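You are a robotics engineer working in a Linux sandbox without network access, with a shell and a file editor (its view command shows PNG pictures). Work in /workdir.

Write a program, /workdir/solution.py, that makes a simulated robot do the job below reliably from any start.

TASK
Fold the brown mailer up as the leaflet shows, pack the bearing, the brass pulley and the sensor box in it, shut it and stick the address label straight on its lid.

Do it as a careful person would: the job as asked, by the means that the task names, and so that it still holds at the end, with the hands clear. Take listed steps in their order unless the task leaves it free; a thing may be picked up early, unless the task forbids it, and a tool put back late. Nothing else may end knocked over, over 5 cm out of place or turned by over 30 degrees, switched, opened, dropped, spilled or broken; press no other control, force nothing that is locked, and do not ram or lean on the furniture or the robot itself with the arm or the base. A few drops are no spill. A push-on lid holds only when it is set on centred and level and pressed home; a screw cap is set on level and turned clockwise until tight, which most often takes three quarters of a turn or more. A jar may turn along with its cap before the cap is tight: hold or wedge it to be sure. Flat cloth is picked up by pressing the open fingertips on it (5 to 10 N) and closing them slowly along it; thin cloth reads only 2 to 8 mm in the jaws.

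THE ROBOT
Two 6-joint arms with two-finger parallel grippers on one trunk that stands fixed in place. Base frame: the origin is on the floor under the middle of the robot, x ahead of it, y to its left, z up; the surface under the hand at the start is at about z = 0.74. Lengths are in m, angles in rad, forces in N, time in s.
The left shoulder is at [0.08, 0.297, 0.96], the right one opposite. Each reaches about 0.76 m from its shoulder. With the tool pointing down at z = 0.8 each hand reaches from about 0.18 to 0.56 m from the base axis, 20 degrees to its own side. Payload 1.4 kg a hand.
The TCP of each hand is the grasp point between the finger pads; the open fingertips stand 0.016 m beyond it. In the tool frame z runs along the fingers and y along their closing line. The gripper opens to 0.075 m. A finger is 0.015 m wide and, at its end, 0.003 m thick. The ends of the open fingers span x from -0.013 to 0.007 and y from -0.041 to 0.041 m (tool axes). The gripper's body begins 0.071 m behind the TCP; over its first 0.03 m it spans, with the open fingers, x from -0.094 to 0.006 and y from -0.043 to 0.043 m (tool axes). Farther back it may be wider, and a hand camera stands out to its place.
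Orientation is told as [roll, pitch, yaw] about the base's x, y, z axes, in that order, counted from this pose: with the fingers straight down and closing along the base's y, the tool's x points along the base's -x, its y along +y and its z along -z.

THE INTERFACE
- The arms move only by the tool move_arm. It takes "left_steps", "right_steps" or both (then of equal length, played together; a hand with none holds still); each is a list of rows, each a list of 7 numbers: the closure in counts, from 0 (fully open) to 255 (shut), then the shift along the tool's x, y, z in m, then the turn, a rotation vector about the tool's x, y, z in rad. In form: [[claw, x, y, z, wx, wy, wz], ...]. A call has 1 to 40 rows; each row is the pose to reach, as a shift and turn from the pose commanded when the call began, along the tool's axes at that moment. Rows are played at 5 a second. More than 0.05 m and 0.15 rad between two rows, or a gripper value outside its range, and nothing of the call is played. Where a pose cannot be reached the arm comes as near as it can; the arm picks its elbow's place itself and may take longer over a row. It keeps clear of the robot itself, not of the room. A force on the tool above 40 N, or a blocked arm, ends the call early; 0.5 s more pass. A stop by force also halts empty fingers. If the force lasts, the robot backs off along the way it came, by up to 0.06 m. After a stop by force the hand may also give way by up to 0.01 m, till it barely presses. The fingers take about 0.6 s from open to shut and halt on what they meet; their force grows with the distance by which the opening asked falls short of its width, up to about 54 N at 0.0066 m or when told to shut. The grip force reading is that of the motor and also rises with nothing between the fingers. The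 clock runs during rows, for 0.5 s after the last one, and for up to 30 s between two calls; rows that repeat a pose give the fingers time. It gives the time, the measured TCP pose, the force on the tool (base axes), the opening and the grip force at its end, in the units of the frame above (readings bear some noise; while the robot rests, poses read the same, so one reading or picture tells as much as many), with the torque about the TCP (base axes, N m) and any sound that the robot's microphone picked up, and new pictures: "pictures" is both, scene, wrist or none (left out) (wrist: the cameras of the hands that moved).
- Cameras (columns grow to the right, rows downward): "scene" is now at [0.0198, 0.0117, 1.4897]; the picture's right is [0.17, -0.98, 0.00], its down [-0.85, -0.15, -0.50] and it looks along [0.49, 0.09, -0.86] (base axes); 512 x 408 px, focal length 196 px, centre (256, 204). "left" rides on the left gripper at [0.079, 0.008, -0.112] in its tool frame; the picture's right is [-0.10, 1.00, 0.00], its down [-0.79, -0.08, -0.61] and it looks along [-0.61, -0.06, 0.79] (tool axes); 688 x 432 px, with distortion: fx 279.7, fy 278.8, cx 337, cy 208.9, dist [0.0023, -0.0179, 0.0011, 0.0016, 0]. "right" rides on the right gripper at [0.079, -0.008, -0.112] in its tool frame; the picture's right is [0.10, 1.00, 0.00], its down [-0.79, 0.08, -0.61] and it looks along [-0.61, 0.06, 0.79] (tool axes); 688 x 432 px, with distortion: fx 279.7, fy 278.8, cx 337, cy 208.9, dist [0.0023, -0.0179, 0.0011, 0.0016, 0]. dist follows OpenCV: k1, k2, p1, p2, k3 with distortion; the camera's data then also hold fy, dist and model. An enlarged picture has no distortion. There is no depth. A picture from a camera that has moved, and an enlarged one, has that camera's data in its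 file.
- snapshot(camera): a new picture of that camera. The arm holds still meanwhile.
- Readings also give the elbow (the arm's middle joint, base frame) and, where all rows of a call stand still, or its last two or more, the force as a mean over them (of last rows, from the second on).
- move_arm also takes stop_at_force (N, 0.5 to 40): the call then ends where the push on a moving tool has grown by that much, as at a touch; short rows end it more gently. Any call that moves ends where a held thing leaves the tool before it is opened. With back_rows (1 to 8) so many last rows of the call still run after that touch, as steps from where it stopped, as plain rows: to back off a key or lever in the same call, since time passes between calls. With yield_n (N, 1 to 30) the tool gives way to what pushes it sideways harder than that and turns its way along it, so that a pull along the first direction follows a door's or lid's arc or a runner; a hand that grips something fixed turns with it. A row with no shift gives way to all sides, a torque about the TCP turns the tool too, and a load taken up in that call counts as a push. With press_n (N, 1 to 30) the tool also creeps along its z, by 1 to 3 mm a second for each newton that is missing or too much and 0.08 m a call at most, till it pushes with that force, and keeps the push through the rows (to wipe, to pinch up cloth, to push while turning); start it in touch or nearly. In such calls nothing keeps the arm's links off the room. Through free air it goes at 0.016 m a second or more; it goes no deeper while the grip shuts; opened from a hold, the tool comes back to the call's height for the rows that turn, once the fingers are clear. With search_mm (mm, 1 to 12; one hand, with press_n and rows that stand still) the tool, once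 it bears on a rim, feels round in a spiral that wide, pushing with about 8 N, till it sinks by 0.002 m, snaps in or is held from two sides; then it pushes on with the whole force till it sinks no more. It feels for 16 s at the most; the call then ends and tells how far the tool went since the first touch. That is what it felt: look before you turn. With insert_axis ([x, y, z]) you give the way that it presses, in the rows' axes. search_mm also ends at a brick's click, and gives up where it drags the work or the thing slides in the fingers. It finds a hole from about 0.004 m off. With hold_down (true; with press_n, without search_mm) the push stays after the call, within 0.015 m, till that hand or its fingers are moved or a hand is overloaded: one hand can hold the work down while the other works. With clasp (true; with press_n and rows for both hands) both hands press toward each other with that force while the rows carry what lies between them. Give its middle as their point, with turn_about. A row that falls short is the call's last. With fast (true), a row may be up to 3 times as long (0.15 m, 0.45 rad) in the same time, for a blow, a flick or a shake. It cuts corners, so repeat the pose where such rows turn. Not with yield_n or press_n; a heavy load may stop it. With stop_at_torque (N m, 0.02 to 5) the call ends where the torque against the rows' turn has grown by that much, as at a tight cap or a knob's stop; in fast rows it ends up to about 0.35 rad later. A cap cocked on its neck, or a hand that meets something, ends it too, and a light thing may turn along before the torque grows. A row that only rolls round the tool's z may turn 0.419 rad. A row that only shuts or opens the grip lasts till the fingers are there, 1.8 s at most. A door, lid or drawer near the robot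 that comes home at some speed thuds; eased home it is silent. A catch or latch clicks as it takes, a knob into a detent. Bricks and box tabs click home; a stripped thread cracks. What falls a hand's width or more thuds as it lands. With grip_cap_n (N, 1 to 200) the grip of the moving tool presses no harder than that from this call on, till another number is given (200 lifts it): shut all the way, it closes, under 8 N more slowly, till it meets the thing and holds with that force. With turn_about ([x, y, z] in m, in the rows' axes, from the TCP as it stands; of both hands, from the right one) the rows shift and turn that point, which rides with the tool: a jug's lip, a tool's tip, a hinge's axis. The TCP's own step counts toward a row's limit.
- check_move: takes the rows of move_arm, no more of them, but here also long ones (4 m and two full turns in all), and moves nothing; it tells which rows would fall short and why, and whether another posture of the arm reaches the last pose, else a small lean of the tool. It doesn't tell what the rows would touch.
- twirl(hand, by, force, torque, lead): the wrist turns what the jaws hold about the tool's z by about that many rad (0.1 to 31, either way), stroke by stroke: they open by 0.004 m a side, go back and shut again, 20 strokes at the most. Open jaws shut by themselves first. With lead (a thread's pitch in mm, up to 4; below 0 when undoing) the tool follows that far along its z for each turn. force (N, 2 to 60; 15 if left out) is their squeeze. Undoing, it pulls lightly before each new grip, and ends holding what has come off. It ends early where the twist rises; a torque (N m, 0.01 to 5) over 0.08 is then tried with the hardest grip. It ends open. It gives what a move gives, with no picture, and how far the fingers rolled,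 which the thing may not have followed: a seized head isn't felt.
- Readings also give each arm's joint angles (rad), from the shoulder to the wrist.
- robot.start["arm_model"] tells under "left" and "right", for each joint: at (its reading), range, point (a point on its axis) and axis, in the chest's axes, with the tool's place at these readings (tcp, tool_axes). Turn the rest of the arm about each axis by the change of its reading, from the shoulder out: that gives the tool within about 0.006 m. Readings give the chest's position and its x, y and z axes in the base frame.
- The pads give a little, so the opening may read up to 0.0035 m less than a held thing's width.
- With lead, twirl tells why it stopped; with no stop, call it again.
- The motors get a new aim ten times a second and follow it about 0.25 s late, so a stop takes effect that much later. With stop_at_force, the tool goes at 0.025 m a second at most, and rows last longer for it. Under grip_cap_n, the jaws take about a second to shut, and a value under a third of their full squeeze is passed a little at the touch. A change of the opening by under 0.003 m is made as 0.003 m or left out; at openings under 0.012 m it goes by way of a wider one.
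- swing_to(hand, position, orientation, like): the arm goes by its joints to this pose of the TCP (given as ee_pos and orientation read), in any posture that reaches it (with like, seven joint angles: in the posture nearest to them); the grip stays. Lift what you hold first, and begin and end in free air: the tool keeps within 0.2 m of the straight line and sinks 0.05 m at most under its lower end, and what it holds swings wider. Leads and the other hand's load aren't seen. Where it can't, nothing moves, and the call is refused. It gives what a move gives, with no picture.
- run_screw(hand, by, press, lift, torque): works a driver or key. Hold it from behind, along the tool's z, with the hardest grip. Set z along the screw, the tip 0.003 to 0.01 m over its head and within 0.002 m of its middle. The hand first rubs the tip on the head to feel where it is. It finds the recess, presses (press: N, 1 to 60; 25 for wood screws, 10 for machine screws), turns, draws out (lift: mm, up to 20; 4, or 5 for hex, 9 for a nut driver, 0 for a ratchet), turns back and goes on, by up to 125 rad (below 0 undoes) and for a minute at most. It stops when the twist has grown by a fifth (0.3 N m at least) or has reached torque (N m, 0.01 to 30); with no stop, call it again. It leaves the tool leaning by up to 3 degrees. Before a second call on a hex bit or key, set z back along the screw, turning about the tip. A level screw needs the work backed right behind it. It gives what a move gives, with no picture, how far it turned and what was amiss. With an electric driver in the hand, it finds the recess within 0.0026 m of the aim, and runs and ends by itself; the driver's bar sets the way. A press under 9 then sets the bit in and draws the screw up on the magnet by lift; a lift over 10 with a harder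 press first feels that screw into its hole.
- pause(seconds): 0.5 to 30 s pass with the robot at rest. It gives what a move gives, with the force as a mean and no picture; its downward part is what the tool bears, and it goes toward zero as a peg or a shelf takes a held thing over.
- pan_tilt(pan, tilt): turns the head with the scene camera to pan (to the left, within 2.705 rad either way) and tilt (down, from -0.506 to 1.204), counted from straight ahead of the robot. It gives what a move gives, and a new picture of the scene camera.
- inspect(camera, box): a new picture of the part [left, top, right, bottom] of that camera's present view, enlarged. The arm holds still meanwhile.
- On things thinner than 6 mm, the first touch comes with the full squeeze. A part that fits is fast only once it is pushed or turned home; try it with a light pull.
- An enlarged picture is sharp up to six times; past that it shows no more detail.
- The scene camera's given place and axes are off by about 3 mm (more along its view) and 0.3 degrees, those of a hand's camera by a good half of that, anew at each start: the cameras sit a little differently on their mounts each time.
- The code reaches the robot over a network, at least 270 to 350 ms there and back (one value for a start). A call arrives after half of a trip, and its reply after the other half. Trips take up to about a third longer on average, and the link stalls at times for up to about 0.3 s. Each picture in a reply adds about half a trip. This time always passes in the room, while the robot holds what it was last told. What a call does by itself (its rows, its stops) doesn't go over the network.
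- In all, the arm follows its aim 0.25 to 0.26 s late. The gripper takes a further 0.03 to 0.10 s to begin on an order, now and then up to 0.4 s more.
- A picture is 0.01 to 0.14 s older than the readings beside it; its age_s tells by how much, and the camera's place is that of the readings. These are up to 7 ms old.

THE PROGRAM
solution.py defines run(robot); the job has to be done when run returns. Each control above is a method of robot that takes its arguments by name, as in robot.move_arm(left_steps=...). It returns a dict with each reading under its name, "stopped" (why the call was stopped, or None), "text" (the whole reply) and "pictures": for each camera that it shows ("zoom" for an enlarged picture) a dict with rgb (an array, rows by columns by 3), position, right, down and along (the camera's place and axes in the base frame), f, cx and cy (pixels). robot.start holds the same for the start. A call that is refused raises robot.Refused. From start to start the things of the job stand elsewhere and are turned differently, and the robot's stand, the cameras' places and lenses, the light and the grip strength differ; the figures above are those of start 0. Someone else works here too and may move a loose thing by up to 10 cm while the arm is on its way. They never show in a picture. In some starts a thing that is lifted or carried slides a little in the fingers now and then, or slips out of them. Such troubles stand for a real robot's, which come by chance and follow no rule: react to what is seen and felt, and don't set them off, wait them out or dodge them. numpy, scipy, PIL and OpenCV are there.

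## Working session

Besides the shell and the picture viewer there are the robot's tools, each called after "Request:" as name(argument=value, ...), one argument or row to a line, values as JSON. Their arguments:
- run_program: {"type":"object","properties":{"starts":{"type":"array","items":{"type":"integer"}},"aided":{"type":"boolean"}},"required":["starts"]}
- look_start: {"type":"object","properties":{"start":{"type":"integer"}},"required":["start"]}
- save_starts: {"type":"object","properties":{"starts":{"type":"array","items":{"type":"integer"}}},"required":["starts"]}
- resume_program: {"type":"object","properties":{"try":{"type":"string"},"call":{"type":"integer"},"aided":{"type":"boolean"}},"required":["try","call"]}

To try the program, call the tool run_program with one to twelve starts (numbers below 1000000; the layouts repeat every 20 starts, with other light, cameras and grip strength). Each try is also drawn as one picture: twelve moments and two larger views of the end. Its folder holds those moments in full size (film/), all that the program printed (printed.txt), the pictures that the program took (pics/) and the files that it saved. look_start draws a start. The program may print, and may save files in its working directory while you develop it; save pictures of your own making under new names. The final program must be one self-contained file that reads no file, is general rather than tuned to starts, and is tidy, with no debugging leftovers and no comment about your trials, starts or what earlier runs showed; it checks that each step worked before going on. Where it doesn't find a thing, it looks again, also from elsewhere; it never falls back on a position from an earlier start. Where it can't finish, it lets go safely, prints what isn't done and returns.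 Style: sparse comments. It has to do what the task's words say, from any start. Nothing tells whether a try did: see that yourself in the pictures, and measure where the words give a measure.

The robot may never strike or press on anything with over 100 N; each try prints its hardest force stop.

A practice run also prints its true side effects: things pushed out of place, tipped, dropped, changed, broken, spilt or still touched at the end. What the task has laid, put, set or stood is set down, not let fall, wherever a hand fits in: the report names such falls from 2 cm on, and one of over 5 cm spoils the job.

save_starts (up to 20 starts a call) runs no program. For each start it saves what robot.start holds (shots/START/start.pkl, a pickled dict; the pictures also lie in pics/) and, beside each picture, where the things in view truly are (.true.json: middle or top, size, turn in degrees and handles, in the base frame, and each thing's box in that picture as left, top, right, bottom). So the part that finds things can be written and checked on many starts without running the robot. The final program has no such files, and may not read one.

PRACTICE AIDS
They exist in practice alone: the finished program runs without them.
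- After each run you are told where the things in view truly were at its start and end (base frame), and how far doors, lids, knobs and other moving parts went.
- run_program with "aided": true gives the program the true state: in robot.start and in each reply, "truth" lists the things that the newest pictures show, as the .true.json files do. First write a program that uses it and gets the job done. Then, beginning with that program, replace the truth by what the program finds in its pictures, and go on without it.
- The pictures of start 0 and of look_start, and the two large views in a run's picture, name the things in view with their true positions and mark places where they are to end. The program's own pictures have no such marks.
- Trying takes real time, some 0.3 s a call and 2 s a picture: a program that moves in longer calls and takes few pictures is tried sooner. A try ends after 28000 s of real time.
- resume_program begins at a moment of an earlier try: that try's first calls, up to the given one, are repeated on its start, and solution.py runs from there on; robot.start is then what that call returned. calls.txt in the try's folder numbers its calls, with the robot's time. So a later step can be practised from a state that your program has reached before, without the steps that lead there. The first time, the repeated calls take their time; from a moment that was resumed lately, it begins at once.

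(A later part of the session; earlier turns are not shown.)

Request:
run_program(
  starts=[80,84,87,88,90,92,94,95,96,97,98,99],
  aided=true,
)

```text
start 80: the program ran to its end; ended at 169 s after 62 calls; force stops 0; side effects: none; picture: runs/091_start80/film.png
truly, at the start (base frame, m): brown mailer middle [0.318, 0.12, 0.741], turned -90.0 degrees; bearing middle [0.358, 0.442, 0.749], turned 113.0 degrees; brown mailer inside top [0.322, 0.12, 0.743], turned -90.0 degrees; brass pulley middle [0.544, 0.384, 0.753], turned -2.0 degrees; sensor box middle [0.594, 0.257, 0.753], turned -125.0 degrees; address label middle [0.51, -0.261, 0.815], turned -101.0 degrees; brown mailer right outer wall middle [0.318, 0.005, 0.741], turned to -0.0 degrees (shut 90.0, open 0.0); brown mailer right front ear middle [0.242, 0.013, 0.741], turned to -0.0 degrees (shut 90.0, open 0.0); brown mailer right wall top middle [0.318, -0.025, 0.741], turned to -0.0 degrees (shut 90.0, open 0.0); brown mailer left inner wall middle [0.317, 0.294, 0.741], turned to -0.0 degrees (shut 90.0, open 0.0); brown mailer left wall top middle [0.317, 0.265, 0.741], turned to -0.0 degrees (shut 90.0, open 0.0); brown mailer right inner wall middle [0.319, -0.054, 0.741], turned to -0.0 degrees (shut 90.0, open 0.0); brown mailer left outer wall middle [0.317, 0.235, 0.741], turned to -0.0 degrees (shut 90.0, open 0.0); brown mailer left back ear middle [0.394, 0.228, 0.741], turned to 0.0 degrees (shut 90.0, open 0.0); brown mailer right back ear middle [0.395, 0.013, 0.741], turned to 0.0 degrees (shut 90.0, open 0.0); brown mailer front wall middle [0.24, 0.12, 0.741], turned to 0.0 degrees (shut 90.0, open 0.0)
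truly, at the end (base frame, m): brown mailer middle [0.344, 0.064, 0.742], turned -88.0 degrees; brown mailer inside top [0.348, 0.064, 0.743], turned -88.0 degrees; brass pulley middle [0.544, 0.384, 0.753], turned -2.0 degrees; sensor box middle [0.415, 0.369, 0.753], turned -173.0 degrees; brown mailer left inner wall middle [0.337, 0.238, 0.742], turned to 0.0 degrees (shut 90.0, open 0.0); brown mailer left wall top middle [0.338, 0.209, 0.742], turned to 0.0 degrees (shut 90.0, open 0.0); label feeder middle [0.553, -0.269, 0.777], turned -101.0 degrees; brown mailer left front ear middle [0.263, 0.168, 0.742], turned to 0.0 degrees (shut 90.0, open 0.0); brown mailer left outer wall middle [0.339, 0.179, 0.742], turned to 0.0 degrees (shut 90.0, open 0.0)
truly, parts that move: brown mailer right outer wall turns from 90 (shut) to 0 (open) degrees: -0 at the start, -0 to -0 on the way, -0 at the end; brown mailer right front ear turns from 90 (shut) to 0 (open) degrees: -0 at the start, -0 to -0 on the way, 0 at the end; brown mailer right wall top turns from 90 (shut) to 0 (open) degrees: -0 at the start, -0 to -0 on the way, 0 at the end; brown mailer left inner wall turns from 90 (shut) to 0 (open) degrees: -0 at the start, -0 to -0 on the way, 0 at the end; brown mailer left wall top turns from 90 (shut) to 0 (open) degrees: -0 at the start, -0 to -0 on the way, 0 at the end; brown mailer right inner wall turns from 90 (shut) to 0 (open) degrees: -0 at the start, -0 to -0 on the way, 0 at the end; brown mailer left outer wall turns from 90 (shut) to 0 (open) degrees: -0 at the start, -0 to -0 on the way, 0 at the end; brown mailer left back ear turns from 90 (shut) to 0 (open) degrees: 0 at the start, 0 to 0 on the way, 0 at the end

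start 84: the program ran to its end; ended at 191 s after 73 calls; force stops 0; side effects: none; picture: runs/091_start84/film.png
truly, at the start (base frame, m): brown mailer middle [0.414, 0.144, 0.741], turned -146.0 degrees; bearing middle [0.24, 0.222, 0.749], turned 39.0 degrees; brown mailer inside top [0.416, 0.141, 0.743], turned -146.0 degrees; brass pulley middle [0.338, 0.364, 0.753], turned -146.0 degrees; sensor box middle [0.463, 0.382, 0.753], turned -165.0 degrees; address label middle [0.395, -0.251, 0.815], turned -87.0 degrees; brown mailer right inner wall middle [0.27, 0.046, 0.741], turned to -0.0 degrees (shut 90.0, open 0.0); brown mailer right wall top middle [0.294, 0.063, 0.741], turned to -0.0 degrees (shut 90.0, open 0.0); brown mailer right outer wall middle [0.319, 0.079, 0.741], turned to -0.0 degrees (shut 90.0, open 0.0); brown mailer right back ear middle [0.368, 0.02, 0.741], turned to 0.0 degrees (shut 90.0, open 0.0); brown mailer right front ear middle [0.282, 0.147, 0.741], turned to -0.0 degrees (shut 90.0, open 0.0); brown mailer right lid wing middle [0.422, -0.038, 0.741], turned to 0.0 degrees (shut 90.0, open 0.0); brown mailer front wall middle [0.37, 0.208, 0.741], turned to 0.0 degrees (shut 90.0, open 0.0); brown mailer back wall middle [0.458, 0.08, 0.741], turned to -0.0 degrees (shut 90.0, open 0.0); brown mailer left front ear middle [0.46, 0.268, 0.741], turned to -0.0 degrees (shut 90.0, open 0.0); brown mailer lid middle [0.501, 0.016, 0.741], turned to -0.0 degrees (shut 90.0, open 0.0)
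truly, at the end (base frame, m): brown mailer middle [0.337, 0.071, 0.742], turned -93.0 degrees; bearing middle [0.299, 0.339, 0.749], turned 99.0 degrees; brown mailer inside top [0.341, 0.071, 0.743], turned -93.0 degrees; brass pulley middle [0.357, 0.418, 0.753], turned -147.0 degrees; sensor box middle [0.496, 0.418, 0.753], turned 180.0 degrees; address label middle [0.395, -0.251, 0.815], turned -87.0 degrees; brown mailer right inner wall middle [0.329, -0.103, 0.742], turned to 0.0 degrees (shut 90.0, open 0.0); brown mailer right wall top middle [0.33, -0.074, 0.742], turned to 0.1 degrees (shut 90.0, open 0.0); brown mailer left inner wall middle [0.345, 0.245, 0.742], turned to 0.0 degrees (shut 90.0, open 0.0); brown mailer left wall top middle [0.344, 0.216, 0.742], turned to 0.1 degrees (shut 90.0, open 0.0); brown mailer right outer wall middle [0.332, -0.044, 0.742], turned to -0.0 degrees (shut 90.0, open 0.0); brown mailer left outer wall middle [0.343, 0.186, 0.742], turned to -0.0 degrees (shut 90.0, open 0.0); brown mailer right front ear middle [0.256, -0.032, 0.742], turned to 0.0 degrees (shut 90.0, open 0.0); brown mailer left front ear middle [0.266, 0.182, 0.742], turned to 0.2 degrees (shut 90.0, open 0.0); brown mailer right back ear middle [0.409, -0.04, 0.742], turned to 0.0 degrees (shut 90.0, open 0.0); brown mailer left back ear middle [0.419, 0.175, 0.742], turned to 0.1 degrees (shut 90.0, open 0.0)
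truly, parts that move: brown mailer right inner wall turns from 90 (shut) to 0 (open) degrees: -0 at the start, -0 to -0 on the way, 0 at the end; brown mailer right wall top turns from 90 (shut) to 0 (open) degrees: -0 at the start, -0 to 0.1 on the way, 0.1 at the end; brown mailer right outer wall turns from 90 (shut) to 0 (open) degrees: -0 at the start, -0 to 0.1 on the way, -0 at the end; brown mailer right back ear turns from 90 (shut) to 0 (open) degrees: 0 at the start, 0 to 0 on the way, 0 at the end; brown mailer right front ear turns from 90 (shut) to 0 (open) degrees: -0 at the start, -0 to -0 on the way, 0 at the end; brown mailer right lid wing turns from 90 (shut) to 0 (open) degrees: 0 at the start, 0 to 0 on the way, 0 at the end; brown mailer front wall turns from 90 (shut) to 0 (open) degrees: 0 at the start, 0 to 0.1 on the way, 0.1 at the end; brown mailer back wall turns from 90 (shut) to 0 (open) degrees: -0 at the start, -0 to -0 on the way, -0 at the end

start 87: the program ran to its end; ended at 180 s after 61 calls; force stops 0; side effects: none; picture: runs/091_start87/film.png
truly, at the start (base frame, m): brown mailer middle [0.345, -0.092, 0.741], turned 57.0 degrees; bearing middle [0.296, 0.19, 0.749], turned 116.0 degrees; brown mailer inside top [0.342, -0.09, 0.743], turned 57.0 degrees; brass pulley middle [0.367, 0.323, 0.753], turned -43.0 degrees; sensor box middle [0.546, 0.284, 0.753], turned 143.0 degrees; address label middle [0.501, -0.348, 0.815], turned -125.0 degrees; brown mailer right lid wing middle [0.266, 0.073, 0.741], turned to 0.0 degrees (shut 90.0, open 0.0); brown mailer right back ear middle [0.338, 0.04, 0.741], turned to 0.0 degrees (shut 90.0, open 0.0); brown mailer back wall middle [0.279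, -0.05, 0.741], turned to -0.0 degrees (shut 90.0, open 0.0); brown mailer right inner wall middle [0.439, 0.054, 0.741], turned to -0.0 degrees (shut 90.0, open 0.0); brown mailer left outer wall middle [0.283, -0.189, 0.741], turned to -0.0 degrees (shut 90.0, open 0.0); brown mailer right wall top middle [0.423, 0.03, 0.741], turned to -0.0 degrees (shut 90.0, open 0.0); brown mailer left back ear middle [0.223, -0.141, 0.741], turned to 0.0 degrees (shut 90.0, open 0.0); brown mailer right outer wall middle [0.407, 0.005, 0.741], turned to -0.0 degrees (shut 90.0, open 0.0); brown mailer lid middle [0.215, -0.009, 0.741], turned to -0.0 degrees (shut 90.0, open 0.0); brown mailer front wall middle [0.41, -0.134, 0.741], turned to 0.0 degrees (shut 90.0, open 0.0)
truly, at the end (base frame, m): brown mailer middle [0.344, 0.032, 0.742], turned -90.0 degrees; bearing middle [0.382, 0.441, 0.749], turned 146.0 degrees; brown mailer inside top [0.348, 0.032, 0.743], turned -90.0 degrees; brass pulley middle [0.367, 0.323, 0.753], turned -43.0 degrees; sensor box middle [0.546, 0.284, 0.753], turned 143.0 degrees; address label middle [0.501, -0.348, 0.815], turned -125.0 degrees; brown mailer left inner wall middle [0.343, 0.206, 0.742], turned to 0.0 degrees (shut 90.0, open 0.0); brown mailer left wall top middle [0.344, 0.177, 0.742], turned to 0.3 degrees (shut 90.0, open 0.0); brown mailer right inner wall middle [0.345, -0.141, 0.742], turned to 0.0 degrees (shut 90.0, open 0.0); brown mailer right wall top middle [0.345, -0.112, 0.742], turned to 0.3 degrees (shut 90.0, open 0.0); brown mailer left outer wall middle [0.344, 0.147, 0.742], turned to -0.0 degrees (shut 90.0, open 0.0); brown mailer right outer wall middle [0.345, -0.083, 0.742], turned to 0.0 degrees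 (shut 90.0, open 0.0); brown mailer left front ear middle [0.267, 0.139, 0.742], turned to 0.0 degrees (shut 90.0, open 0.0); brown mailer right front ear middle [0.268, -0.075, 0.742], turned to 0.0 degrees (shut 90.0, open 0.0); brown mailer left back ear middle [0.42, 0.14, 0.742], turned to -0.0 degrees (shut 90.0, open 0.0); brown mailer right back ear middle [0.422, -0.074, 0.742], turned to 0.1 degrees (shut 90.0, open 0.0)
truly, parts that move: brown mailer right lid wing turns from 90 (shut) to 0 (open) degrees: 0 at the start, 0 to 0.1 on the way, 0.1 at the end; brown mailer right back ear turns from 90 (shut) to 0 (open) degrees: 0 at the start, 0 to 0.1 on the way, 0.1 at the end; brown mailer back wall turns from 90 (shut) to 0 (open) degrees: -0 at the start, -0.1 to -0 on the way, 0 at the end; brown mailer right inner wall turns from 90 (shut) to 0 (open) degrees: -0 at the start, -0 to -0 on the way, 0 at the end; brown mailer left outer wall turns from 90 (shut) to 0 (open) degrees: -0 at the start, -0 to -0 on the way, -0 at the end; brown mailer right wall top turns from 90 (shut) to 0 (open) degrees: -0 at the start, -0 to 0.3 on the way, 0.3 at the end; brown mailer left back ear turns from 90 (shut) to 0 (open) degrees: 0 at the start, 0 to 0 on the way, -0 at the end; brown mailer right outer wall turns from 90 (shut) to 0 (open) degrees: -0 at the start, -0 to -0 on the way, 0 at the end

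start 88: the program ran to its end; ended at 174 s after 64 calls; force stops 0; side effects: none; picture: runs/091_start88/film.png
truly, at the start (base frame, m): brown mailer middle [0.468, -0.035, 0.741], turned -59.0 degrees; bearing middle [0.593, 0.189, 0.749], turned -46.0 degrees; brown mailer inside top [0.471, -0.033, 0.743], turned -59.0 degrees; brass pulley middle [0.581, 0.311, 0.753], turned 48.0 degrees; sensor box middle [0.689, 0.276, 0.753], turned -101.0 degrees; address label middle [0.571, -0.355, 0.815], turned -59.0 degrees; brown mailer front wall middle [0.401, -0.075, 0.741], turned to 0.0 degrees (shut 90.0, open 0.0); brown mailer left front ear middle [0.347, 0.018, 0.741], turned to -0.0 degrees (shut 90.0, open 0.0); brown mailer right front ear middle [0.457, -0.166, 0.741], turned to -0.0 degrees (shut 90.0, open 0.0); brown mailer left outer wall middle [0.409, 0.064, 0.741], turned to -0.0 degrees (shut 90.0, open 0.0); brown mailer right outer wall middle [0.527, -0.133, 0.741], turned to -0.0 degrees (shut 90.0, open 0.0); brown mailer left wall top middle [0.394, 0.09, 0.741], turned to -0.0 degrees (shut 90.0, open 0.0); brown mailer right wall top middle [0.542, -0.159, 0.741], turned to -0.0 degrees (shut 90.0, open 0.0); brown mailer left inner wall middle [0.379, 0.114, 0.741], turned to -0.0 degrees (shut 90.0, open 0.0); brown mailer right inner wall middle [0.557, -0.184, 0.741], turned to -0.0 degrees (shut 90.0, open 0.0); brown mailer back wall middle [0.535, 0.005, 0.741], turned to -0.0 degrees (shut 90.0, open 0.0)
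truly, at the end (base frame, m): brown mailer middle [0.386, 0.026, 0.742], turned -94.0 degrees; bearing middle [0.37, 0.379, 0.749], turned -46.0 degrees; brown mailer inside top [0.39, 0.025, 0.743], turned -94.0 degrees; brass pulley middle [0.581, 0.311, 0.753], turned 48.0 degrees; sensor box middle [0.491, 0.381, 0.753], turned 178.0 degrees; address label middle [0.571, -0.355, 0.815], turned -59.0 degrees; brown mailer left inner wall middle [0.398, 0.199, 0.742], turned to 0.0 degrees (shut 90.0, open 0.0); brown mailer right inner wall middle [0.374, -0.148, 0.742], turned to 0.0 degrees (shut 90.0, open 0.0); brown mailer right wall top middle [0.376, -0.119, 0.742], turned to 0.1 degrees (shut 90.0, open 0.0); brown mailer left wall top middle [0.396, 0.17, 0.742], turned to 0.0 degrees (shut 90.0, open 0.0); brown mailer right outer wall middle [0.378, -0.089, 0.742], turned to -0.0 degrees (shut 90.0, open 0.0); brown mailer left outer wall middle [0.394, 0.14, 0.742], turned to -0.0 degrees (shut 90.0, open 0.0); brown mailer right front ear middle [0.302, -0.076, 0.742], turned to -0.0 degrees (shut 90.0, open 0.0); brown mailer left front ear middle [0.317, 0.138, 0.742], turned to 0.0 degrees (shut 90.0, open 0.0); brown mailer right back ear middle [0.455, -0.087, 0.742], turned to 0.0 degrees (shut 90.0, open 0.0); brown mailer left back ear middle [0.47, 0.127, 0.742], turned to 0.3 degrees (shut 90.0, open 0.0)
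truly, parts that move: brown mailer front wall turns from 90 (shut) to 0 (open) degrees: 0 at the start, 0 to 0 on the way, 0 at the end; brown mailer left front ear turns from 90 (shut) to 0 (open) degrees: -0 at the start, -0 to -0 on the way, 0 at the end; brown mailer right front ear turns from 90 (shut) to 0 (open) degrees: -0 at the start, -0 to -0 on the way, -0 at the end; brown mailer left outer wall turns from 90 (shut) to 0 (open) degrees: -0 at the start, -0 to 0.1 on the way, -0 at the end; brown mailer right outer wall turns from 90 (shut) to 0 (open) degrees: -0 at the start, -0 to -0 on the way, -0 at the end; brown mailer left wall top turns from 90 (shut) to 0 (open) degrees: -0 at the start, -0 to -0 on the way, 0 at the end; brown mailer right wall top turns from 90 (shut) to 0 (open) degrees: -0 at the start, -0 to 0.1 on the way, 0.1 at the end; brown mailer left inner wall turns from 90 (shut) to 0 (open) degrees: -0 at the start, -0 to -0 on the way, 0 at the end

start 90: the program ran to its end; ended at 224 s after 82 calls; force stops 0; side effects: none; picture: runs/091_start90/film.png
truly, at the start (base frame, m): brown mailer middle [0.374, 0.086, 0.741], turned 124.0 degrees; bearing middle [0.56, 0.428, 0.749], turned -11.0 degrees; brown mailer inside top [0.37, 0.084, 0.743], turned 124.0 degrees; brass pulley middle [0.284, 0.304, 0.753], turned 104.0 degrees; sensor box middle [0.511, 0.253, 0.753], turned -22.0 degrees; address label middle [0.566, -0.249, 0.815], turned -115.0 degrees; brown mailer lid middle [0.246, -0.001, 0.741], turned to -0.0 degrees (shut 90.0, open 0.0); brown mailer left lid wing middle [0.3, -0.081, 0.741], turned to 0.0 degrees (shut 90.0, open 0.0); brown mailer back wall middle [0.309,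 0.042, 0.741], turned to -0.0 degrees (shut 90.0, open 0.0); brown mailer right front ear middle [0.376, 0.218, 0.741], turned to -0.0 degrees (shut 90.0, open 0.0); brown mailer tuck flap middle [0.186, -0.042, 0.741], turned to -0.0 degrees (shut 90.0, open 0.0); brown mailer right inner wall middle [0.276, 0.23, 0.741], turned to 0.0 degrees (shut 90.0, open 0.0); brown mailer right wall top middle [0.292, 0.206, 0.741], turned to 0.0 degrees (shut 90.0, open 0.0); brown mailer left back ear middle [0.371, -0.045, 0.741], turned to 0.0 degrees (shut 90.0, open 0.0); brown mailer right outer wall middle [0.309, 0.181, 0.741], turned to -0.0 degrees (shut 90.0, open 0.0); brown mailer right lid wing middle [0.191, 0.078, 0.741], turned to 0.0 degrees (shut 90.0, open 0.0)
truly, at the end (base frame, m): brown mailer middle [0.343, 0.072, 0.742], turned -91.0 degrees; bearing middle [0.56, 0.428, 0.749], turned -11.0 degrees; brown mailer inside top [0.347, 0.072, 0.743], turned -91.0 degrees; brass pulley middle [0.441, 0.383, 0.753], turned 150.0 degrees; sensor box middle [0.537, 0.32, 0.753], turned 0.0 degrees; address label middle [0.566, -0.249, 0.815], turned -115.0 degrees; brown mailer right inner wall middle [0.339, -0.102, 0.742], turned to 0.0 degrees (shut 90.0, open 0.0); brown mailer right wall top middle [0.34, -0.073, 0.742], turned to 0.2 degrees (shut 90.0, open 0.0); brown mailer left inner wall middle [0.347, 0.245, 0.742], turned to 0.1 degrees (shut 90.0, open 0.0); brown mailer left wall top middle [0.346, 0.216, 0.742], turned to 0.6 degrees (shut 90.0, open 0.0); brown mailer right outer wall middle [0.341, -0.043, 0.742], turned to -0.0 degrees (shut 90.0, open 0.0); brown mailer left outer wall middle [0.346, 0.187, 0.742], turned to -0.0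 degrees (shut 90.0, open 0.0); brown mailer right front ear middle [0.264, -0.034, 0.742], turned to 0.1 degrees (shut 90.0, open 0.0); brown mailer left front ear middle [0.269, 0.18, 0.742], turned to 0.0 degrees (shut 90.0, open 0.0); brown mailer right back ear middle [0.417, -0.037, 0.742], turned to -0.0 degrees (shut 90.0, open 0.0); brown mailer left back ear middle [0.422, 0.177, 0.742], turned to 0.1 degrees (shut 90.0, open 0.0)
truly, parts that move: brown mailer lid turns from 90 (shut) to 0 (open) degrees: -0 at the start, -0 to -0 on the way, -0 at the end; brown mailer left lid wing turns from 90 (shut) to 0 (open) degrees: 0 at the start, 0 to 0.1 on the way, 0.1 at the end; brown mailer back wall turns from 90 (shut) to 0 (open) degrees: -0 at the start, -0.1 to -0 on the way, -0 at the end; brown mailer right front ear turns from 90 (shut) to 0 (open) degrees: -0 at the start, -0.1 to 0.1 on the way, 0.1 at the end; brown mailer tuck flap turns from 90 (shut) to 0 (open) degrees: -0 at the start, -0 to 0.1 on the way, 0.1 at the end; brown mailer right inner wall turns from 90 (shut) to 0 (open) degrees: 0 at the start, 0 to 0 on the way, 0 at the end; brown mailer right wall top turns from 90 (shut) to 0 (open) degrees: 0 at the start, 0 to 0.2 on the way, 0.2 at the end; brown mailer left back ear turns from 90 (shut) to 0 (open) degrees: 0 at the start, 0 to 0.1 on the way, 0.1 at the end

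start 92: the program ran to its end; ended at 221 s after 83 calls; force stops 0; side effects: none; picture: runs/091_start92/film.png
truly, at the start (base frame, m): brown mailer middle [0.537, -0.116, 0.741], turned 108.0 degrees; bearing middle [0.319, 0.286, 0.749], turned 115.0 degrees; brown mailer inside top [0.533, -0.117, 0.743], turned 108.0 degrees; brass pulley middle [0.33, 0.053, 0.753], turned 26.0 degrees; sensor box middle [0.347, 0.17, 0.753], turned 17.0 degrees; address label middle [0.369, -0.385, 0.815], turned -101.0 degrees; brown mailer tuck flap middle [0.321, -0.187, 0.741], turned to -0.0 degrees (shut 90.0, open 0.0); brown mailer lid middle [0.39, -0.164, 0.741], turned to -0.0 degrees (shut 90.0, open 0.0); brown mailer right lid wing middle [0.359, -0.073, 0.741], turned to 0.0 degrees (shut 90.0, open 0.0); brown mailer left lid wing middle [0.419, -0.256, 0.741], turned to 0.0 degrees (shut 90.0, open 0.0); brown mailer back wall middle [0.462, -0.14, 0.741], turned to -0.0 degrees (shut 90.0, open 0.0); brown mailer right back ear middle [0.43, -0.038, 0.741], turned to 0.0 degrees (shut 90.0, open 0.0); brown mailer left back ear middle [0.497, -0.242, 0.741], turned to 0.0 degrees (shut 90.0, open 0.0); label feeder middle [0.412, -0.393, 0.777], turned -101.0 degrees; brown mailer right outer wall middle [0.5, -0.007, 0.741], turned to -0.0 degrees (shut 90.0, open 0.0); brown mailer right inner wall middle [0.482, 0.049, 0.741], turned to -0.0 degrees (shut 90.0, open 0.0)
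truly, at the end (base frame, m): brown mailer middle [0.345, 0.031, 0.742], turned -94.0 degrees; bearing middle [0.319, 0.286, 0.749], turned 115.0 degrees; brown mailer inside top [0.349, 0.031, 0.743], turned -94.0 degrees; brass pulley middle [0.443, 0.434, 0.753], turned 22.0 degrees; sensor box middle [0.503, 0.315, 0.753], turned 0.0 degrees; brown mailer left inner wall middle [0.359, 0.204, 0.742], turned to 0.1 degrees (shut 90.0, open 0.0); brown mailer left wall top middle [0.357, 0.176, 0.742], turned to 0.6 degrees (shut 90.0, open 0.0); brown mailer right inner wall middle [0.332, -0.142, 0.742], turned to 0.2 degrees (shut 90.0, open 0.0); brown mailer right wall top middle [0.334, -0.113, 0.742], turned to -0.1 degrees (shut 90.0, open 0.0); brown mailer left outer wall middle [0.354, 0.146, 0.742], turned to 0.0 degrees (shut 90.0, open 0.0); brown mailer right outer wall middle [0.337, -0.084, 0.742], turned to 0.1 degrees (shut 90.0, open 0.0); brown mailer left front ear middle [0.277, 0.144, 0.742], turned to -0.0 degrees (shut 90.0, open 0.0); brown mailer right front ear middle [0.261, -0.07, 0.742], turned to 0.1 degrees (shut 90.0, open 0.0); brown mailer left back ear middle [0.43, 0.132, 0.742], turned to 0.1 degrees (shut 90.0, open 0.0); brown mailer right back ear middle [0.414, -0.082, 0.742], turned to 0.1 degrees (shut 90.0, open 0.0); brown mailer front wall middle [0.268, 0.037, 0.742], turned to 0.0 degrees (shut 90.0, open 0.0)
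truly, parts that move: brown mailer tuck flap turns from 90 (shut) to 0 (open) degrees: -0 at the start, -0 to 0.3 on the way, 0.3 at the end; brown mailer lid turns from 90 (shut) to 0 (open) degrees: -0 at the start, -0 to -0 on the way, 0 at the end; brown mailer right lid wing turns from 90 (shut) to 0 (open) degrees: 0 at the start, 0 to 0.6 on the way, 0.6 at the end; brown mailer left lid wing turns from 90 (shut) to 0 (open) degrees: 0 at the start, 0 to 0.1 on the way, 0.1 at the end; brown mailer back wall turns from 90 (shut) to 0 (open) degrees: -0 at the start, -0.1 to -0 on the way, 0 at the end; brown mailer right back ear turns from 90 (shut) to 0 (open) degrees: 0 at the start, 0 to 0.1 on the way, 0.1 at the end; brown mailer left back ear turns from 90 (shut) to 0 (open) degrees: 0 at the start, 0 to 0.1 on the way, 0.1 at the end; brown mailer right outer wall turns from 90 (shut) to 0 (open) degrees: -0 at the start, -0 to 0.7 on the way, 0.1 at the end

start 94: the program ran to its end; ended at 153 s after 52 calls; force stops 0; side effects: none; picture: runs/091_start94/film.png
truly, at the start (base frame, m): brown mailer middle [0.405, 0.072, 0.741], turned -100.0 degrees; bearing middle [0.553, 0.196, 0.749], turned 71.0 degrees; brown mailer inside top [0.409, 0.071, 0.743], turned -100.0 degrees; brass pulley middle [0.652, 0.13, 0.753], turned -85.0 degrees; sensor box middle [0.675, 0.307, 0.753], turned -151.0 degrees; address label middle [0.631, -0.308, 0.815], turned -91.0 degrees; brown mailer right inner wall middle [0.375, -0.099, 0.741], turned to 0.0 degrees (shut 90.0, open 0.0); brown mailer right wall top middle [0.38, -0.071, 0.741], turned to -0.0 degrees (shut 90.0, open 0.0); brown mailer right front ear middle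 [0.311, -0.02, 0.741], turned to -0.0 degrees (shut 90.0, open 0.0); brown mailer right outer wall middle [0.385, -0.042, 0.741], turned to -0.0 degrees (shut 90.0, open 0.0); brown mailer right back ear middle [0.462, -0.047, 0.741], turned to 0.0 degrees (shut 90.0, open 0.0); brown mailer front wall middle [0.329, 0.085, 0.741], turned to 0.0 degrees (shut 90.0, open 0.0); brown mailer right lid wing middle [0.541, -0.05, 0.741], turned to 0.0 degrees (shut 90.0, open 0.0); brown mailer back wall middle [0.482, 0.058, 0.741], turned to -0.0 degrees (shut 90.0, open 0.0); brown mailer lid middle [0.557, 0.045, 0.741], turned to -0.0 degrees (shut 90.0, open 0.0); brown mailer left front ear middle [0.349, 0.191, 0.741], turned to -0.0 degrees (shut 90.0, open 0.0)
truly, at the end (base frame, m): brown mailer middle [0.405, 0.072, 0.742], turned -100.0 degrees; bearing middle [0.393, 0.374, 0.749], turned 69.0 degrees; brown mailer inside top [0.409, 0.071, 0.743], turned -100.0 degrees; brass pulley middle [0.485, 0.336, 0.753], turned -85.0 degrees; sensor box middle [0.675, 0.307, 0.753], turned -151.0 degrees; address label middle [0.631, -0.308, 0.815], turned -91.0 degrees; brown mailer right inner wall middle [0.375, -0.1, 0.742], turned to -0.0 degrees (shut 90.0, open 0.0); brown mailer right wall top middle [0.38, -0.071, 0.742], turned to -0.0 degrees (shut 90.0, open 0.0); brown mailer left inner wall middle [0.435, 0.243, 0.742], turned to -0.0 degrees (shut 90.0, open 0.0); brown mailer left wall top middle [0.43, 0.214, 0.742], turned to -0.0 degrees (shut 90.0, open 0.0); brown mailer right outer wall middle [0.385, -0.042, 0.742], turned to -0.0 degrees (shut 90.0, open 0.0); brown mailer left outer wall middle [0.425, 0.185, 0.742], turned to 0.0 degrees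 (shut 90.0, open 0.0); brown mailer right front ear middle [0.311, -0.021, 0.742], turned to -0.0 degrees (shut 90.0, open 0.0); brown mailer left front ear middle [0.348, 0.191, 0.742], turned to 0.0 degrees (shut 90.0, open 0.0); brown mailer left back ear middle [0.499, 0.164, 0.742], turned to 0.0 degrees (shut 90.0, open 0.0); brown mailer right back ear middle [0.462, -0.047, 0.742], turned to -0.0 degrees (shut 90.0, open 0.0)
truly, parts that move: brown mailer right inner wall turns from 90 (shut) to 0 (open) degrees: 0 at the start, 0 to 0 on the way, -0 at the end; brown mailer right wall top turns from 90 (shut) to 0 (open) degrees: -0 at the start, -0 to -0 on the way, -0 at the end; brown mailer right front ear turns from 90 (shut) to 0 (open) degrees: -0 at the start, -0 to -0 on the way, -0 at the end; brown mailer right outer wall turns from 90 (shut) to 0 (open) degrees: -0 at the start, -0 to -0 on the way, -0 at the end; brown mailer right back ear turns from 90 (shut) to 0 (open) degrees: 0 at the start, 0 to 0 on the way, -0 at the end; brown mailer front wall turns from 90 (shut) to 0 (open) degrees: 0 at the start, 0 to 0 on the way, 0 at the end; brown mailer right lid wing turns from 90 (shut) to 0 (open) degrees: 0 at the start, 0 to 0 on the way, -0 at the end; brown mailer back wall turns from 90 (shut) to 0 (open) degrees: -0 at the start, -0 to -0 on the way, 0 at the end

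start 95: the program ran to its end; ended at 161 s after 63 calls; force stops 0; side effects: none; picture: runs/091_start95/film.png
truly, at the start (base frame, m): brown mailer middle [0.376, -0.044, 0.741], turned -72.0 degrees; bearing middle [0.571, 0.165, 0.749], turned -95.0 degrees; brown mailer inside top [0.38, -0.043, 0.743], turned -72.0 degrees; brass pulley middle [0.432, 0.278, 0.753], turned -55.0 degrees; sensor box middle [0.386, 0.443, 0.753], turned 29.0 degrees; address label middle [0.444, -0.347, 0.815], turned -67.0 degrees; label feeder middle [0.484, -0.33, 0.777], turned -67.0 degrees; brown mailer right inner wall middle [0.43, -0.21, 0.741], turned to -0.0 degrees (shut 90.0, open 0.0); brown mailer right wall top middle [0.421, -0.182, 0.741], turned to -0.0 degrees (shut 90.0, open 0.0); brown mailer right front ear middle [0.337, -0.17, 0.741], turned to -0.0 degrees (shut 90.0, open 0.0); brown mailer right outer wall middle [0.412, -0.154, 0.741], turned to -0.0 degrees (shut 90.0, open 0.0); brown mailer right back ear middle [0.482, -0.123, 0.741], turned to 0.0 degrees (shut 90.0, open 0.0); brown mailer left inner wall middle [0.323, 0.121, 0.741], turned to -0.0 degrees (shut 90.0, open 0.0)
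truly, at the end (base frame, m): brown mailer middle [0.354, 0.021, 0.742], turned -90.0 degrees; bearing middle [0.323, 0.314, 0.749], turned -80.0 degrees; brown mailer inside top [0.358, 0.021, 0.743], turned -90.0 degrees; brass pulley middle [0.462, 0.333, 0.753], turned -56.0 degrees; sensor box middle [0.386, 0.443, 0.753], turned 29.0 degrees; address label middle [0.444, -0.347, 0.815], turned -67.0 degrees; brown mailer right inner wall middle [0.355, -0.153, 0.742], turned to -0.0 degrees (shut 90.0, open 0.0); brown mailer left inner wall middle [0.354, 0.194, 0.742], turned to 0.0 degrees (shut 90.0, open 0.0); brown mailer right wall top middle [0.355, -0.124, 0.742], turned to -0.0 degrees (shut 90.0, open 0.0); brown mailer left wall top middle [0.354, 0.165, 0.742], turned to 0.1 degrees (shut 90.0, open 0.0); brown mailer right outer wall middle [0.355, -0.094, 0.742], turned to 0.0 degrees (shut 90.0, open 0.0); brown mailer left outer wall middle [0.354, 0.136, 0.742], turned to -0.0 degrees (shut 90.0, open 0.0); brown mailer right front ear middle [0.278, -0.087, 0.742], turned to 0.0 degrees (shut 90.0, open 0.0); brown mailer left front ear middle [0.277, 0.127, 0.742], turned to 0.0 degrees (shut 90.0, open 0.0); brown mailer right back ear middle [0.431, -0.086, 0.742], turned to 0.0 degrees (shut 90.0, open 0.0); brown mailer left back ear middle [0.43, 0.128, 0.742], turned to -0.0 degrees (shut 90.0, open 0.0)
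truly, parts that move: brown mailer right inner wall turns from 90 (shut) to 0 (open) degrees: -0 at the start, -0 to -0 on the way, -0 at the end; brown mailer right wall top turns from 90 (shut) to 0 (open) degrees: -0 at the start, -0 to -0 on the way, -0 at the end; brown mailer right front ear turns from 90 (shut) to 0 (open) degrees: -0 at the start, -0.1 to -0 on the way, 0 at the end; brown mailer right outer wall turns from 90 (shut) to 0 (open) degrees: -0 at the start, -0 to -0 on the way, 0 at the end; brown mailer right back ear turns from 90 (shut) to 0 (open) degrees: 0 at the start, 0 to 0 on the way, 0 at the end; brown mailer left inner wall turns from 90 (shut) to 0 (open) degrees: -0 at the start, -0 to -0 on the way, 0 at the end; brown mailer left back ear turns from 90 (shut) to 0 (open) degrees: 0 at the start, 0 to 0 on the way, -0 at the end; brown mailer left outer wall turns from 90 (shut) to 0 (open) degrees: -0 at the start, -0 to -0 on the way, -0 at the end

start 96: the program ran to its end; ended at 231 s after 79 calls; force stops 0; side effects: none; picture: runs/091_start96/film.png
truly, at the start (base frame, m): brown mailer middle [0.447, 0.128, 0.741], turned 160.0 degrees; bearing middle [0.312, 0.413, 0.749], turned 55.0 degrees; brown mailer inside top [0.445, 0.124, 0.743], turned 160.0 degrees; brass pulley middle [0.397, 0.369, 0.753], turned -112.0 degrees; sensor box middle [0.495, 0.354, 0.753], turned -60.0 degrees; address label middle [0.407, -0.206, 0.815], turned -123.0 degrees; brown mailer right lid wing middle [0.303, 0.015, 0.741], turned to 0.0 degrees (shut 90.0, open 0.0); brown mailer right back ear middle [0.32, 0.093, 0.741], turned to 0.0 degrees (shut 90.0, open 0.0); brown mailer lid middle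 [0.393, -0.017, 0.741], turned to -0.0 degrees (shut 90.0, open 0.0); brown mailer tuck flap middle [0.368, -0.085, 0.741], turned to -0.0 degrees (shut 90.0, open 0.0); brown mailer back wall middle [0.42, 0.054, 0.741], turned to -0.0 degrees (shut 90.0, open 0.0); brown mailer right outer wall middle [0.339, 0.167, 0.741], turned to -0.0 degrees (shut 90.0, open 0.0); brown mailer right wall top middle [0.311, 0.178, 0.741], turned to -0.0 degrees (shut 90.0, open 0.0); brown mailer right inner wall middle [0.284, 0.188, 0.741], turned to -0.0 degrees (shut 90.0, open 0.0); brown mailer left lid wing middle [0.483, -0.051, 0.741], turned to 0.0 degrees (shut 90.0, open 0.0); brown mailer right front ear middle [0.373, 0.237, 0.741], turned to -0.0 degrees (shut 90.0, open 0.0)
truly, at the end (base frame, m): brown mailer middle [0.346, 0.093, 0.742], turned -92.0 degrees; bearing middle [0.333, 0.465, 0.749], turned 56.0 degrees; brown mailer inside top [0.35, 0.093, 0.743], turned -92.0 degrees; brass pulley middle [0.552, 0.468, 0.753], turned -112.0 degrees; sensor box middle [0.495, 0.354, 0.753], turned -60.0 degrees; address label middle [0.407, -0.206, 0.815], turned -123.0 degrees; brown mailer left inner wall middle [0.353, 0.267, 0.742], turned to 0.0 degrees (shut 90.0, open 0.0); brown mailer right inner wall middle [0.339, -0.081, 0.742], turned to 0.0 degrees (shut 90.0, open 0.0); brown mailer left wall top middle [0.352, 0.238, 0.742], turned to 0.6 degrees (shut 90.0, open 0.0); brown mailer right wall top middle [0.34, -0.052, 0.742], turned to 0.2 degrees (shut 90.0, open 0.0); brown mailer left outer wall middle [0.35, 0.208, 0.742], turned to -0.0 degrees (shut 90.0, open 0.0); brown mailer right outer wall middle [0.341, -0.022, 0.742], turned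 to -0.0 degrees (shut 90.0, open 0.0); brown mailer left front ear middle [0.273, 0.203, 0.742], turned to 0.0 degrees (shut 90.0, open 0.0); brown mailer right front ear middle [0.265, -0.011, 0.742], turned to 0.1 degrees (shut 90.0, open 0.0); brown mailer left back ear middle [0.427, 0.197, 0.742], turned to 0.1 degrees (shut 90.0, open 0.0); brown mailer right back ear middle [0.418, -0.017, 0.742], turned to 0.0 degrees (shut 90.0, open 0.0)
truly, parts that move: brown mailer right lid wing turns from 90 (shut) to 0 (open) degrees: 0 at the start, 0 to 0.3 on the way, 0.3 at the end; brown mailer right back ear turns from 90 (shut) to 0 (open) degrees: 0 at the start, 0 to 0.1 on the way, 0 at the end; brown mailer lid turns from 90 (shut) to 0 (open) degrees: -0 at the start, -0 to -0 on the way, 0 at the end; brown mailer tuck flap turns from 90 (shut) to 0 (open) degrees: -0 at the start, -0 to 0.1 on the way, 0.1 at the end; brown mailer back wall turns from 90 (shut) to 0 (open) degrees: -0 at the start, -0.1 to -0 on the way, 0 at the end; brown mailer right outer wall turns from 90 (shut) to 0 (open) degrees: -0 at the start, -0 to -0 on the way, -0 at the end; brown mailer right wall top turns from 90 (shut) to 0 (open) degrees: -0 at the start, -0 to 0.2 on the way, 0.2 at the end; brown mailer right inner wall turns from 90 (shut) to 0 (open) degrees: -0 at the start, -0 to -0 on the way, 0 at the end

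start 97: the program ran to its end; ended at 197 s after 77 calls; force stops 0; side effects: none; picture: runs/091_start97/film.png
truly, at the start (base frame, m): brown mailer middle [0.459, -0.06, 0.741], turned -116.0 degrees; bearing middle [0.401, 0.122, 0.749], turned -140.0 degrees; brown mailer inside top [0.463, -0.061, 0.743], turned -116.0 degrees; brass pulley middle [0.635, 0.004, 0.753], turned -34.0 degrees; sensor box middle [0.509, 0.178, 0.753], turned -152.0 degrees; address label middle [0.421, -0.449, 0.815], turned -119.0 degrees; brown mailer right front ear middle [0.344, -0.122, 0.741], turned to -0.0 degrees (shut 90.0, open 0.0); brown mailer right wall top middle [0.396, -0.19, 0.741], turned to -0.0 degrees (shut 90.0, open 0.0); brown mailer right outer wall middle [0.409, -0.163, 0.741], turned to -0.0 degrees (shut 90.0, open 0.0); brown mailer right inner wall middle [0.383, -0.216, 0.741], turned to -0.0 degrees (shut 90.0, open 0.0); brown mailer left front ear middle [0.438, 0.07, 0.741], turned to -0.0 degrees (shut 90.0, open 0.0); brown mailer front wall middle [0.39, -0.026, 0.741], turned to 0.0 degrees (shut 90.0, open 0.0); brown mailer right back ear middle [0.481, -0.19, 0.741], turned to 0.0 degrees (shut 90.0, open 0.0); brown mailer left outer wall middle [0.51, 0.044, 0.741], turned to -0.0 degrees (shut 90.0, open 0.0); brown mailer left wall top middle [0.523, 0.071, 0.741], turned to -0.0 degrees (shut 90.0, open 0.0); brown mailer left inner wall middle [0.536, 0.097, 0.741], turned to -0.0 degrees (shut 90.0, open 0.0)
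truly, at the end (base frame, m): brown mailer middle [0.344, 0.033, 0.742], turned -92.0 degrees; bearing middle [0.382, 0.382, 0.749], turned -140.0 degrees; brown mailer inside top [0.348, 0.033, 0.743], turned -92.0 degrees; brass pulley middle [0.471, 0.438, 0.753], turned -4.0 degrees; sensor box middle [0.504, 0.32, 0.753], turned -180.0 degrees; brown mailer right inner wall middle [0.338, -0.14, 0.742], turned to 0.0 degrees (shut 90.0, open 0.0); brown mailer right wall top middle [0.339, -0.111, 0.742], turned to 0.2 degrees (shut 90.0, open 0.0); brown mailer left inner wall middle [0.351, 0.207, 0.742], turned to 0.0 degrees (shut 90.0, open 0.0); brown mailer left wall top middle [0.35, 0.178, 0.742], turned to 0.8 degrees (shut 90.0, open 0.0); brown mailer right outer wall middle [0.34, -0.082, 0.742], turned to -0.0 degrees (shut 90.0, open 0.0); brown mailer left outer wall middle [0.348, 0.148, 0.742], turned to -0.0 degrees (shut 90.0, open 0.0); brown mailer right front ear middle [0.264, -0.071, 0.742], turned to 0.0 degrees (shut 90.0, open 0.0); brown mailer left front ear middle [0.272, 0.143, 0.742], turned to 0.0 degrees (shut 90.0, open 0.0); brown mailer right back ear middle [0.417, -0.077, 0.742], turned to 0.0 degrees (shut 90.0, open 0.0); brown mailer left back ear middle [0.425, 0.138, 0.742], turned to 0.1 degrees (shut 90.0, open 0.0); brown mailer front wall middle [0.266, 0.036, 0.742], turned to 0.1 degrees (shut 90.0, open 0.0)
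truly, parts that move: brown mailer right front ear turns from 90 (shut) to 0 (open) degrees: -0 at the start, -0 to -0 on the way, 0 at the end; brown mailer right wall top turns from 90 (shut) to 0 (open) degrees: -0 at the start, -0 to 0.2 on the way, 0.2 at the end; brown mailer right outer wall turns from 90 (shut) to 0 (open) degrees: -0 at the start, -0 to 0.4 on the way, -0 at the end; brown mailer right inner wall turns from 90 (shut) to 0 (open) degrees: -0 at the start, -0 to -0 on the way, 0 at the end; brown mailer left front ear turns from 90 (shut) to 0 (open) degrees: -0 at the start, -0 to -0 on the way, 0 at the end; brown mailer front wall turns from 90 (shut) to 0 (open) degrees: 0 at the start, 0 to 0.1 on the way, 0.1 at the end; brown mailer right back ear turns from 90 (shut) to 0 (open) degrees: 0 at the start, 0 to 0 on the way, 0 at the end; brown mailer left outer wall turns from 90 (shut) to 0 (open) degrees: -0 at the start, -0.1 to -0 on the way, -0 at the end

start 98: the program ran to its end; ended at 193 s after 75 calls; force stops 0; side effects: none; picture: runs/091_start98/film.png
truly, at the start (base frame, m): brown mailer middle [0.463, -0.136, 0.741], turned -98.0 degrees; bearing middle [0.497, 0.151, 0.749], turned 111.0 degrees; brown mailer inside top [0.467, -0.136, 0.743], turned -98.0 degrees; brass pulley middle [0.304, 0.092, 0.753], turned -101.0 degrees; sensor box middle [0.448, 0.278, 0.753], turned -25.0 degrees; address label middle [0.414, -0.437, 0.815], turned -114.0 degrees; brown mailer left front ear middle [0.401, -0.019, 0.741], turned to -0.0 degrees (shut 90.0, open 0.0); brown mailer left inner wall middle [0.486, 0.037, 0.741], turned to -0.0 degrees (shut 90.0, open 0.0); brown mailer left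 wall top middle [0.482, 0.008, 0.741], turned to -0.0 degrees (shut 90.0, open 0.0); brown mailer left outer wall middle [0.478, -0.022, 0.741], turned to -0.0 degrees (shut 90.0, open 0.0); brown mailer front wall middle [0.386, -0.126, 0.741], turned to 0.0 degrees (shut 90.0, open 0.0); brown mailer right front ear middle [0.373, -0.232, 0.741], turned to -0.0 degrees (shut 90.0, open 0.0); brown mailer right outer wall middle [0.448, -0.25, 0.741], turned to -0.0 degrees (shut 90.0, open 0.0); brown mailer right wall top middle [0.444, -0.279, 0.741], turned to -0.0 degrees (shut 90.0, open 0.0); brown mailer left back ear middle [0.553, -0.04, 0.741], turned to 0.0 degrees (shut 90.0, open 0.0); brown mailer right inner wall middle [0.44, -0.308, 0.741], turned to -0.0 degrees (shut 90.0, open 0.0)
truly, at the end (base frame, m): brown mailer middle [0.373, 0.03, 0.742], turned -96.0 degrees; bearing middle [0.391, 0.375, 0.749], turned 113.0 degrees; brown mailer inside top [0.377, 0.03, 0.743], turned -96.0 degrees; brass pulley middle [0.465, 0.454, 0.753], turned -101.0 degrees; sensor box middle [0.507, 0.315, 0.753], turned -1.0 degrees; brown mailer left inner wall middle [0.392, 0.203, 0.742], turned to 0.0 degrees (shut 90.0, open 0.0); brown mailer right inner wall middle [0.354, -0.143, 0.742], turned to 0.1 degrees (shut 90.0, open 0.0); brown mailer left wall top middle [0.389, 0.174, 0.742], turned to 0.0 degrees (shut 90.0, open 0.0); brown mailer right wall top middle [0.358, -0.114, 0.742], turned to 0.1 degrees (shut 90.0, open 0.0); brown mailer left outer wall middle [0.386, 0.144, 0.742], turned to 0.0 degrees (shut 90.0, open 0.0); brown mailer right outer wall middle [0.361, -0.084, 0.742], turned to -0.0 degrees (shut 90.0, open 0.0); brown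 mailer left front ear middle [0.309, 0.145, 0.742], turned to -0.1 degrees (shut 90.0, open 0.0); brown mailer right front ear middle [0.286, -0.068, 0.742], turned to 0.1 degrees (shut 90.0, open 0.0); brown mailer left back ear middle [0.461, 0.128, 0.742], turned to 0.0 degrees (shut 90.0, open 0.0); brown mailer right back ear middle [0.438, -0.085, 0.742], turned to -0.0 degrees (shut 90.0, open 0.0); brown mailer front wall middle [0.296, 0.039, 0.742], turned to -0.3 degrees (shut 90.0, open 0.0)
truly, parts that move: brown mailer left front ear turns from 90 (shut) to 0 (open) degrees: -0 at the start, -0.2 to -0 on the way, -0.1 at the end; brown mailer left inner wall turns from 90 (shut) to 0 (open) degrees: -0 at the start, -0 to -0 on the way, 0 at the end; brown mailer left wall top turns from 90 (shut) to 0 (open) degrees: -0 at the start, -0 to -0 on the way, 0 at the end; brown mailer left outer wall turns from 90 (shut) to 0 (open) degrees: -0 at the start, -0 to -0 on the way, 0 at the end; brown mailer front wall turns from 90 (shut) to 0 (open) degrees: 0 at the start, -0.3 to 0 on the way, -0.3 at the end; brown mailer right front ear turns from 90 (shut) to 0 (open) degrees: -0 at the start, -0 to 0.1 on the way, 0.1 at the end; brown mailer right outer wall turns from 90 (shut) to 0 (open) degrees: -0 at the start, -0 to -0 on the way, -0 at the end; brown mailer right wall top turns from 90 (shut) to 0 (open) degrees: -0 at the start, -0 to 0.1 on the way, 0.1 at the end

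start 99: the program ran to its end; ended at 161 s after 62 calls; force stops 0; side effects: none; picture: runs/091_start99/film.png
truly, at the start (base frame, m): brown mailer middle [0.434, -0.057, 0.741], turned -99.0 degrees; bearing middle [0.551, 0.275, 0.749], turned 12.0 degrees; brown mailer inside top [0.438, -0.058, 0.743], turned -99.0 degrees; brass pulley middle [0.432, 0.259, 0.753], turned -34.0 degrees; sensor box middle [0.557, 0.128, 0.753], turned 171.0 degrees; address label middle [0.53, -0.34, 0.815], turned -106.0 degrees; brown mailer right front ear middle [0.342, -0.151, 0.741], turned to -0.0 degrees (shut 90.0, open 0.0); brown mailer front wall middle [0.358, -0.045, 0.741], turned to 0.0 degrees (shut 90.0, open 0.0); brown mailer right outer wall middle [0.416, -0.171, 0.741], turned to -0.0 degrees (shut 90.0, open 0.0); brown mailer right wall top middle [0.411, -0.2, 0.741], turned to -0.0 degrees (shut 90.0, open 0.0); brown mailer right inner wall middle [0.407, -0.229, 0.741], turned to -0.0 degrees (shut 90.0, open 0.0); brown mailer left front ear middle [0.376, 0.061, 0.741], turned to -0.0 degrees (shut 90.0, open 0.0); brown mailer right back ear middle [0.493, -0.175, 0.741], turned to 0.0 degrees (shut 90.0, open 0.0); brown mailer back wall middle [0.512, -0.069, 0.741], turned to -0.0 degrees (shut 90.0, open 0.0); brown mailer left outer wall middle [0.453, 0.057, 0.741], turned to -0.0 degrees (shut 90.0, open 0.0); brown mailer left wall top middle [0.457, 0.086, 0.741], turned to -0.0 degrees (shut 90.0, open 0.0)
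truly, at the end (base frame, m): brown mailer middle [0.351, 0.031, 0.742], turned -91.0 degrees; bearing middle [0.551, 0.275, 0.749], turned 12.0 degrees; brown mailer inside top [0.355, 0.03, 0.743], turned -91.0 degrees; brass pulley middle [0.444, 0.351, 0.753], turned -33.0 degrees; sensor box middle [0.508, 0.447, 0.753], turned 180.0 degrees; address label middle [0.53, -0.34, 0.815], turned -106.0 degrees; brown mailer right inner wall middle [0.348, -0.143, 0.742], turned to 0.0 degrees (shut 90.0, open 0.0); brown mailer left inner wall middle [0.354, 0.204, 0.742], turned to 0.0 degrees (shut 90.0, open 0.0); brown mailer right wall top middle [0.349, -0.114, 0.742], turned to 0.2 degrees (shut 90.0, open 0.0); brown mailer left wall top middle [0.354, 0.175, 0.742], turned to 0.0 degrees (shut 90.0, open 0.0); brown mailer right outer wall middle [0.349, -0.084, 0.742], turned to -0.0 degrees (shut 90.0, open 0.0); brown mailer left outer wall middle [0.353, 0.146, 0.742], turned to -0.0 degrees (shut 90.0, open 0.0); brown mailer right front ear middle [0.273, -0.075, 0.742], turned to 0.1 degrees (shut 90.0, open 0.0); brown mailer left front ear middle [0.277, 0.139, 0.742], turned to -0.0 degrees (shut 90.0, open 0.0); brown mailer right back ear middle [0.426, -0.078, 0.742], turned to -0.0 degrees (shut 90.0, open 0.0); brown mailer left back ear middle [0.43, 0.136, 0.742], turned to 0.1 degrees (shut 90.0, open 0.0)
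truly, parts that move: brown mailer right front ear turns from 90 (shut) to 0 (open) degrees: -0 at the start, -0 to 0.1 on the way, 0.1 at the end; brown mailer front wall turns from 90 (shut) to 0 (open) degrees: 0 at the start, 0 to 0.1 on the way, 0.1 at the end; brown mailer right outer wall turns from 90 (shut) to 0 (open) degrees: -0 at the start, -0 to -0 on the way, -0 at the end; brown mailer right wall top turns from 90 (shut) to 0 (open) degrees: -0 at the start, -0 to 0.2 on the way, 0.2 at the end; brown mailer right inner wall turns from 90 (shut) to 0 (open) degrees: -0 at the start, -0 to -0 on the way, 0 at the end; brown mailer left front ear turns from 90 (shut) to 0 (open) degrees: -0 at the start, -0 to -0 on the way, -0 at the end; brown mailer right back ear turns from 90 (shut) to 0 (open) degrees: 0 at the start, 0 to 0 on the way, -0 at the end; brown mailer back wall turns from 90 (shut) to 0 (open) degrees: -0 at the start, -0 to -0 on the way, -0 at the end
```

```bash
cd /workdir && ./lg 091 '' 3
```

```text
## 091_start80
 56 look (343 60 -88) seen 0.39 err(-1 -4 -0.0) | 
 58 look (343 60 -88) seen 0.39 err(-1 -4 -0.0) | 
FAILED the flat mailer cannot be found
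## 091_start84
 ~~~~~^~~~~~~~~~~~~~~~~~~~~~~~~~~~~~~~~~~~~~~
TypeError: can't multiply sequence by non-int of type 'numpy.bool'

## 091_start87
 ~~~~~^~~~~~~~~~~~~~~~~~~~~~~~~~~~~~~~~~~~~~~
TypeError: can't multiply sequence by non-int of type 'numpy.bool'

## 091_start88
 ~~~~~^~~~~~~~~~~~~~~~~~~~~~~~~~~~~~~~~~~~~~~
TypeError: can't multiply sequence by non-int of type 'numpy.bool'

## 091_start90
 ~~~~~^~~~~~~~~~~~~~~~~~~~~~~~~~~~~~~~~~~~~~~
TypeError: can't multiply sequence by non-int of type 'numpy.bool'

## 091_start92
 ~~~~~^~~~~~~~~~~~~~~~~~~~~~~~~~~~~~~~~~~~~~~
TypeError: can't multiply sequence by non-int of type 'numpy.bool'

## 091_start94
 ~~~~~^~~~~~~~~~~~~~~~~~~~~~~~~~~~~~~~~~~~~~~
TypeError: can't multiply sequence by non-int of type 'numpy.bool'

## 091_start95
 ~~~~~^~~~~~~~~~~~~~~~~~~~~~~~~~~~~~~~~~~~~~~
TypeError: can't multiply sequence by non-int of type 'numpy.bool'

## 091_start96
 ~~~~~^~~~~~~~~~~~~~~~~~~~~~~~~~~~~~~~~~~~~~~
TypeError: can't multiply sequence by non-int of type 'numpy.bool'

## 091_start97
 ~~~~~^~~~~~~~~~~~~~~~~~~~~~~~~~~~~~~~~~~~~~~
TypeError: can't multiply sequence by non-int of type 'numpy.bool'

## 091_start98
 ~~~~~^~~~~~~~~~~~~~~~~~~~~~~~~~~~~~~~~~~~~~~
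TypeError: can't multiply sequence by non-int of type 'numpy.bool'

## 091_start99
 ~~~~~^~~~~~~~~~~~~~~~~~~~~~~~~~~~~~~~~~~~~~~
TypeError: can't multiply sequence by non-int of type 'numpy.bool'
```

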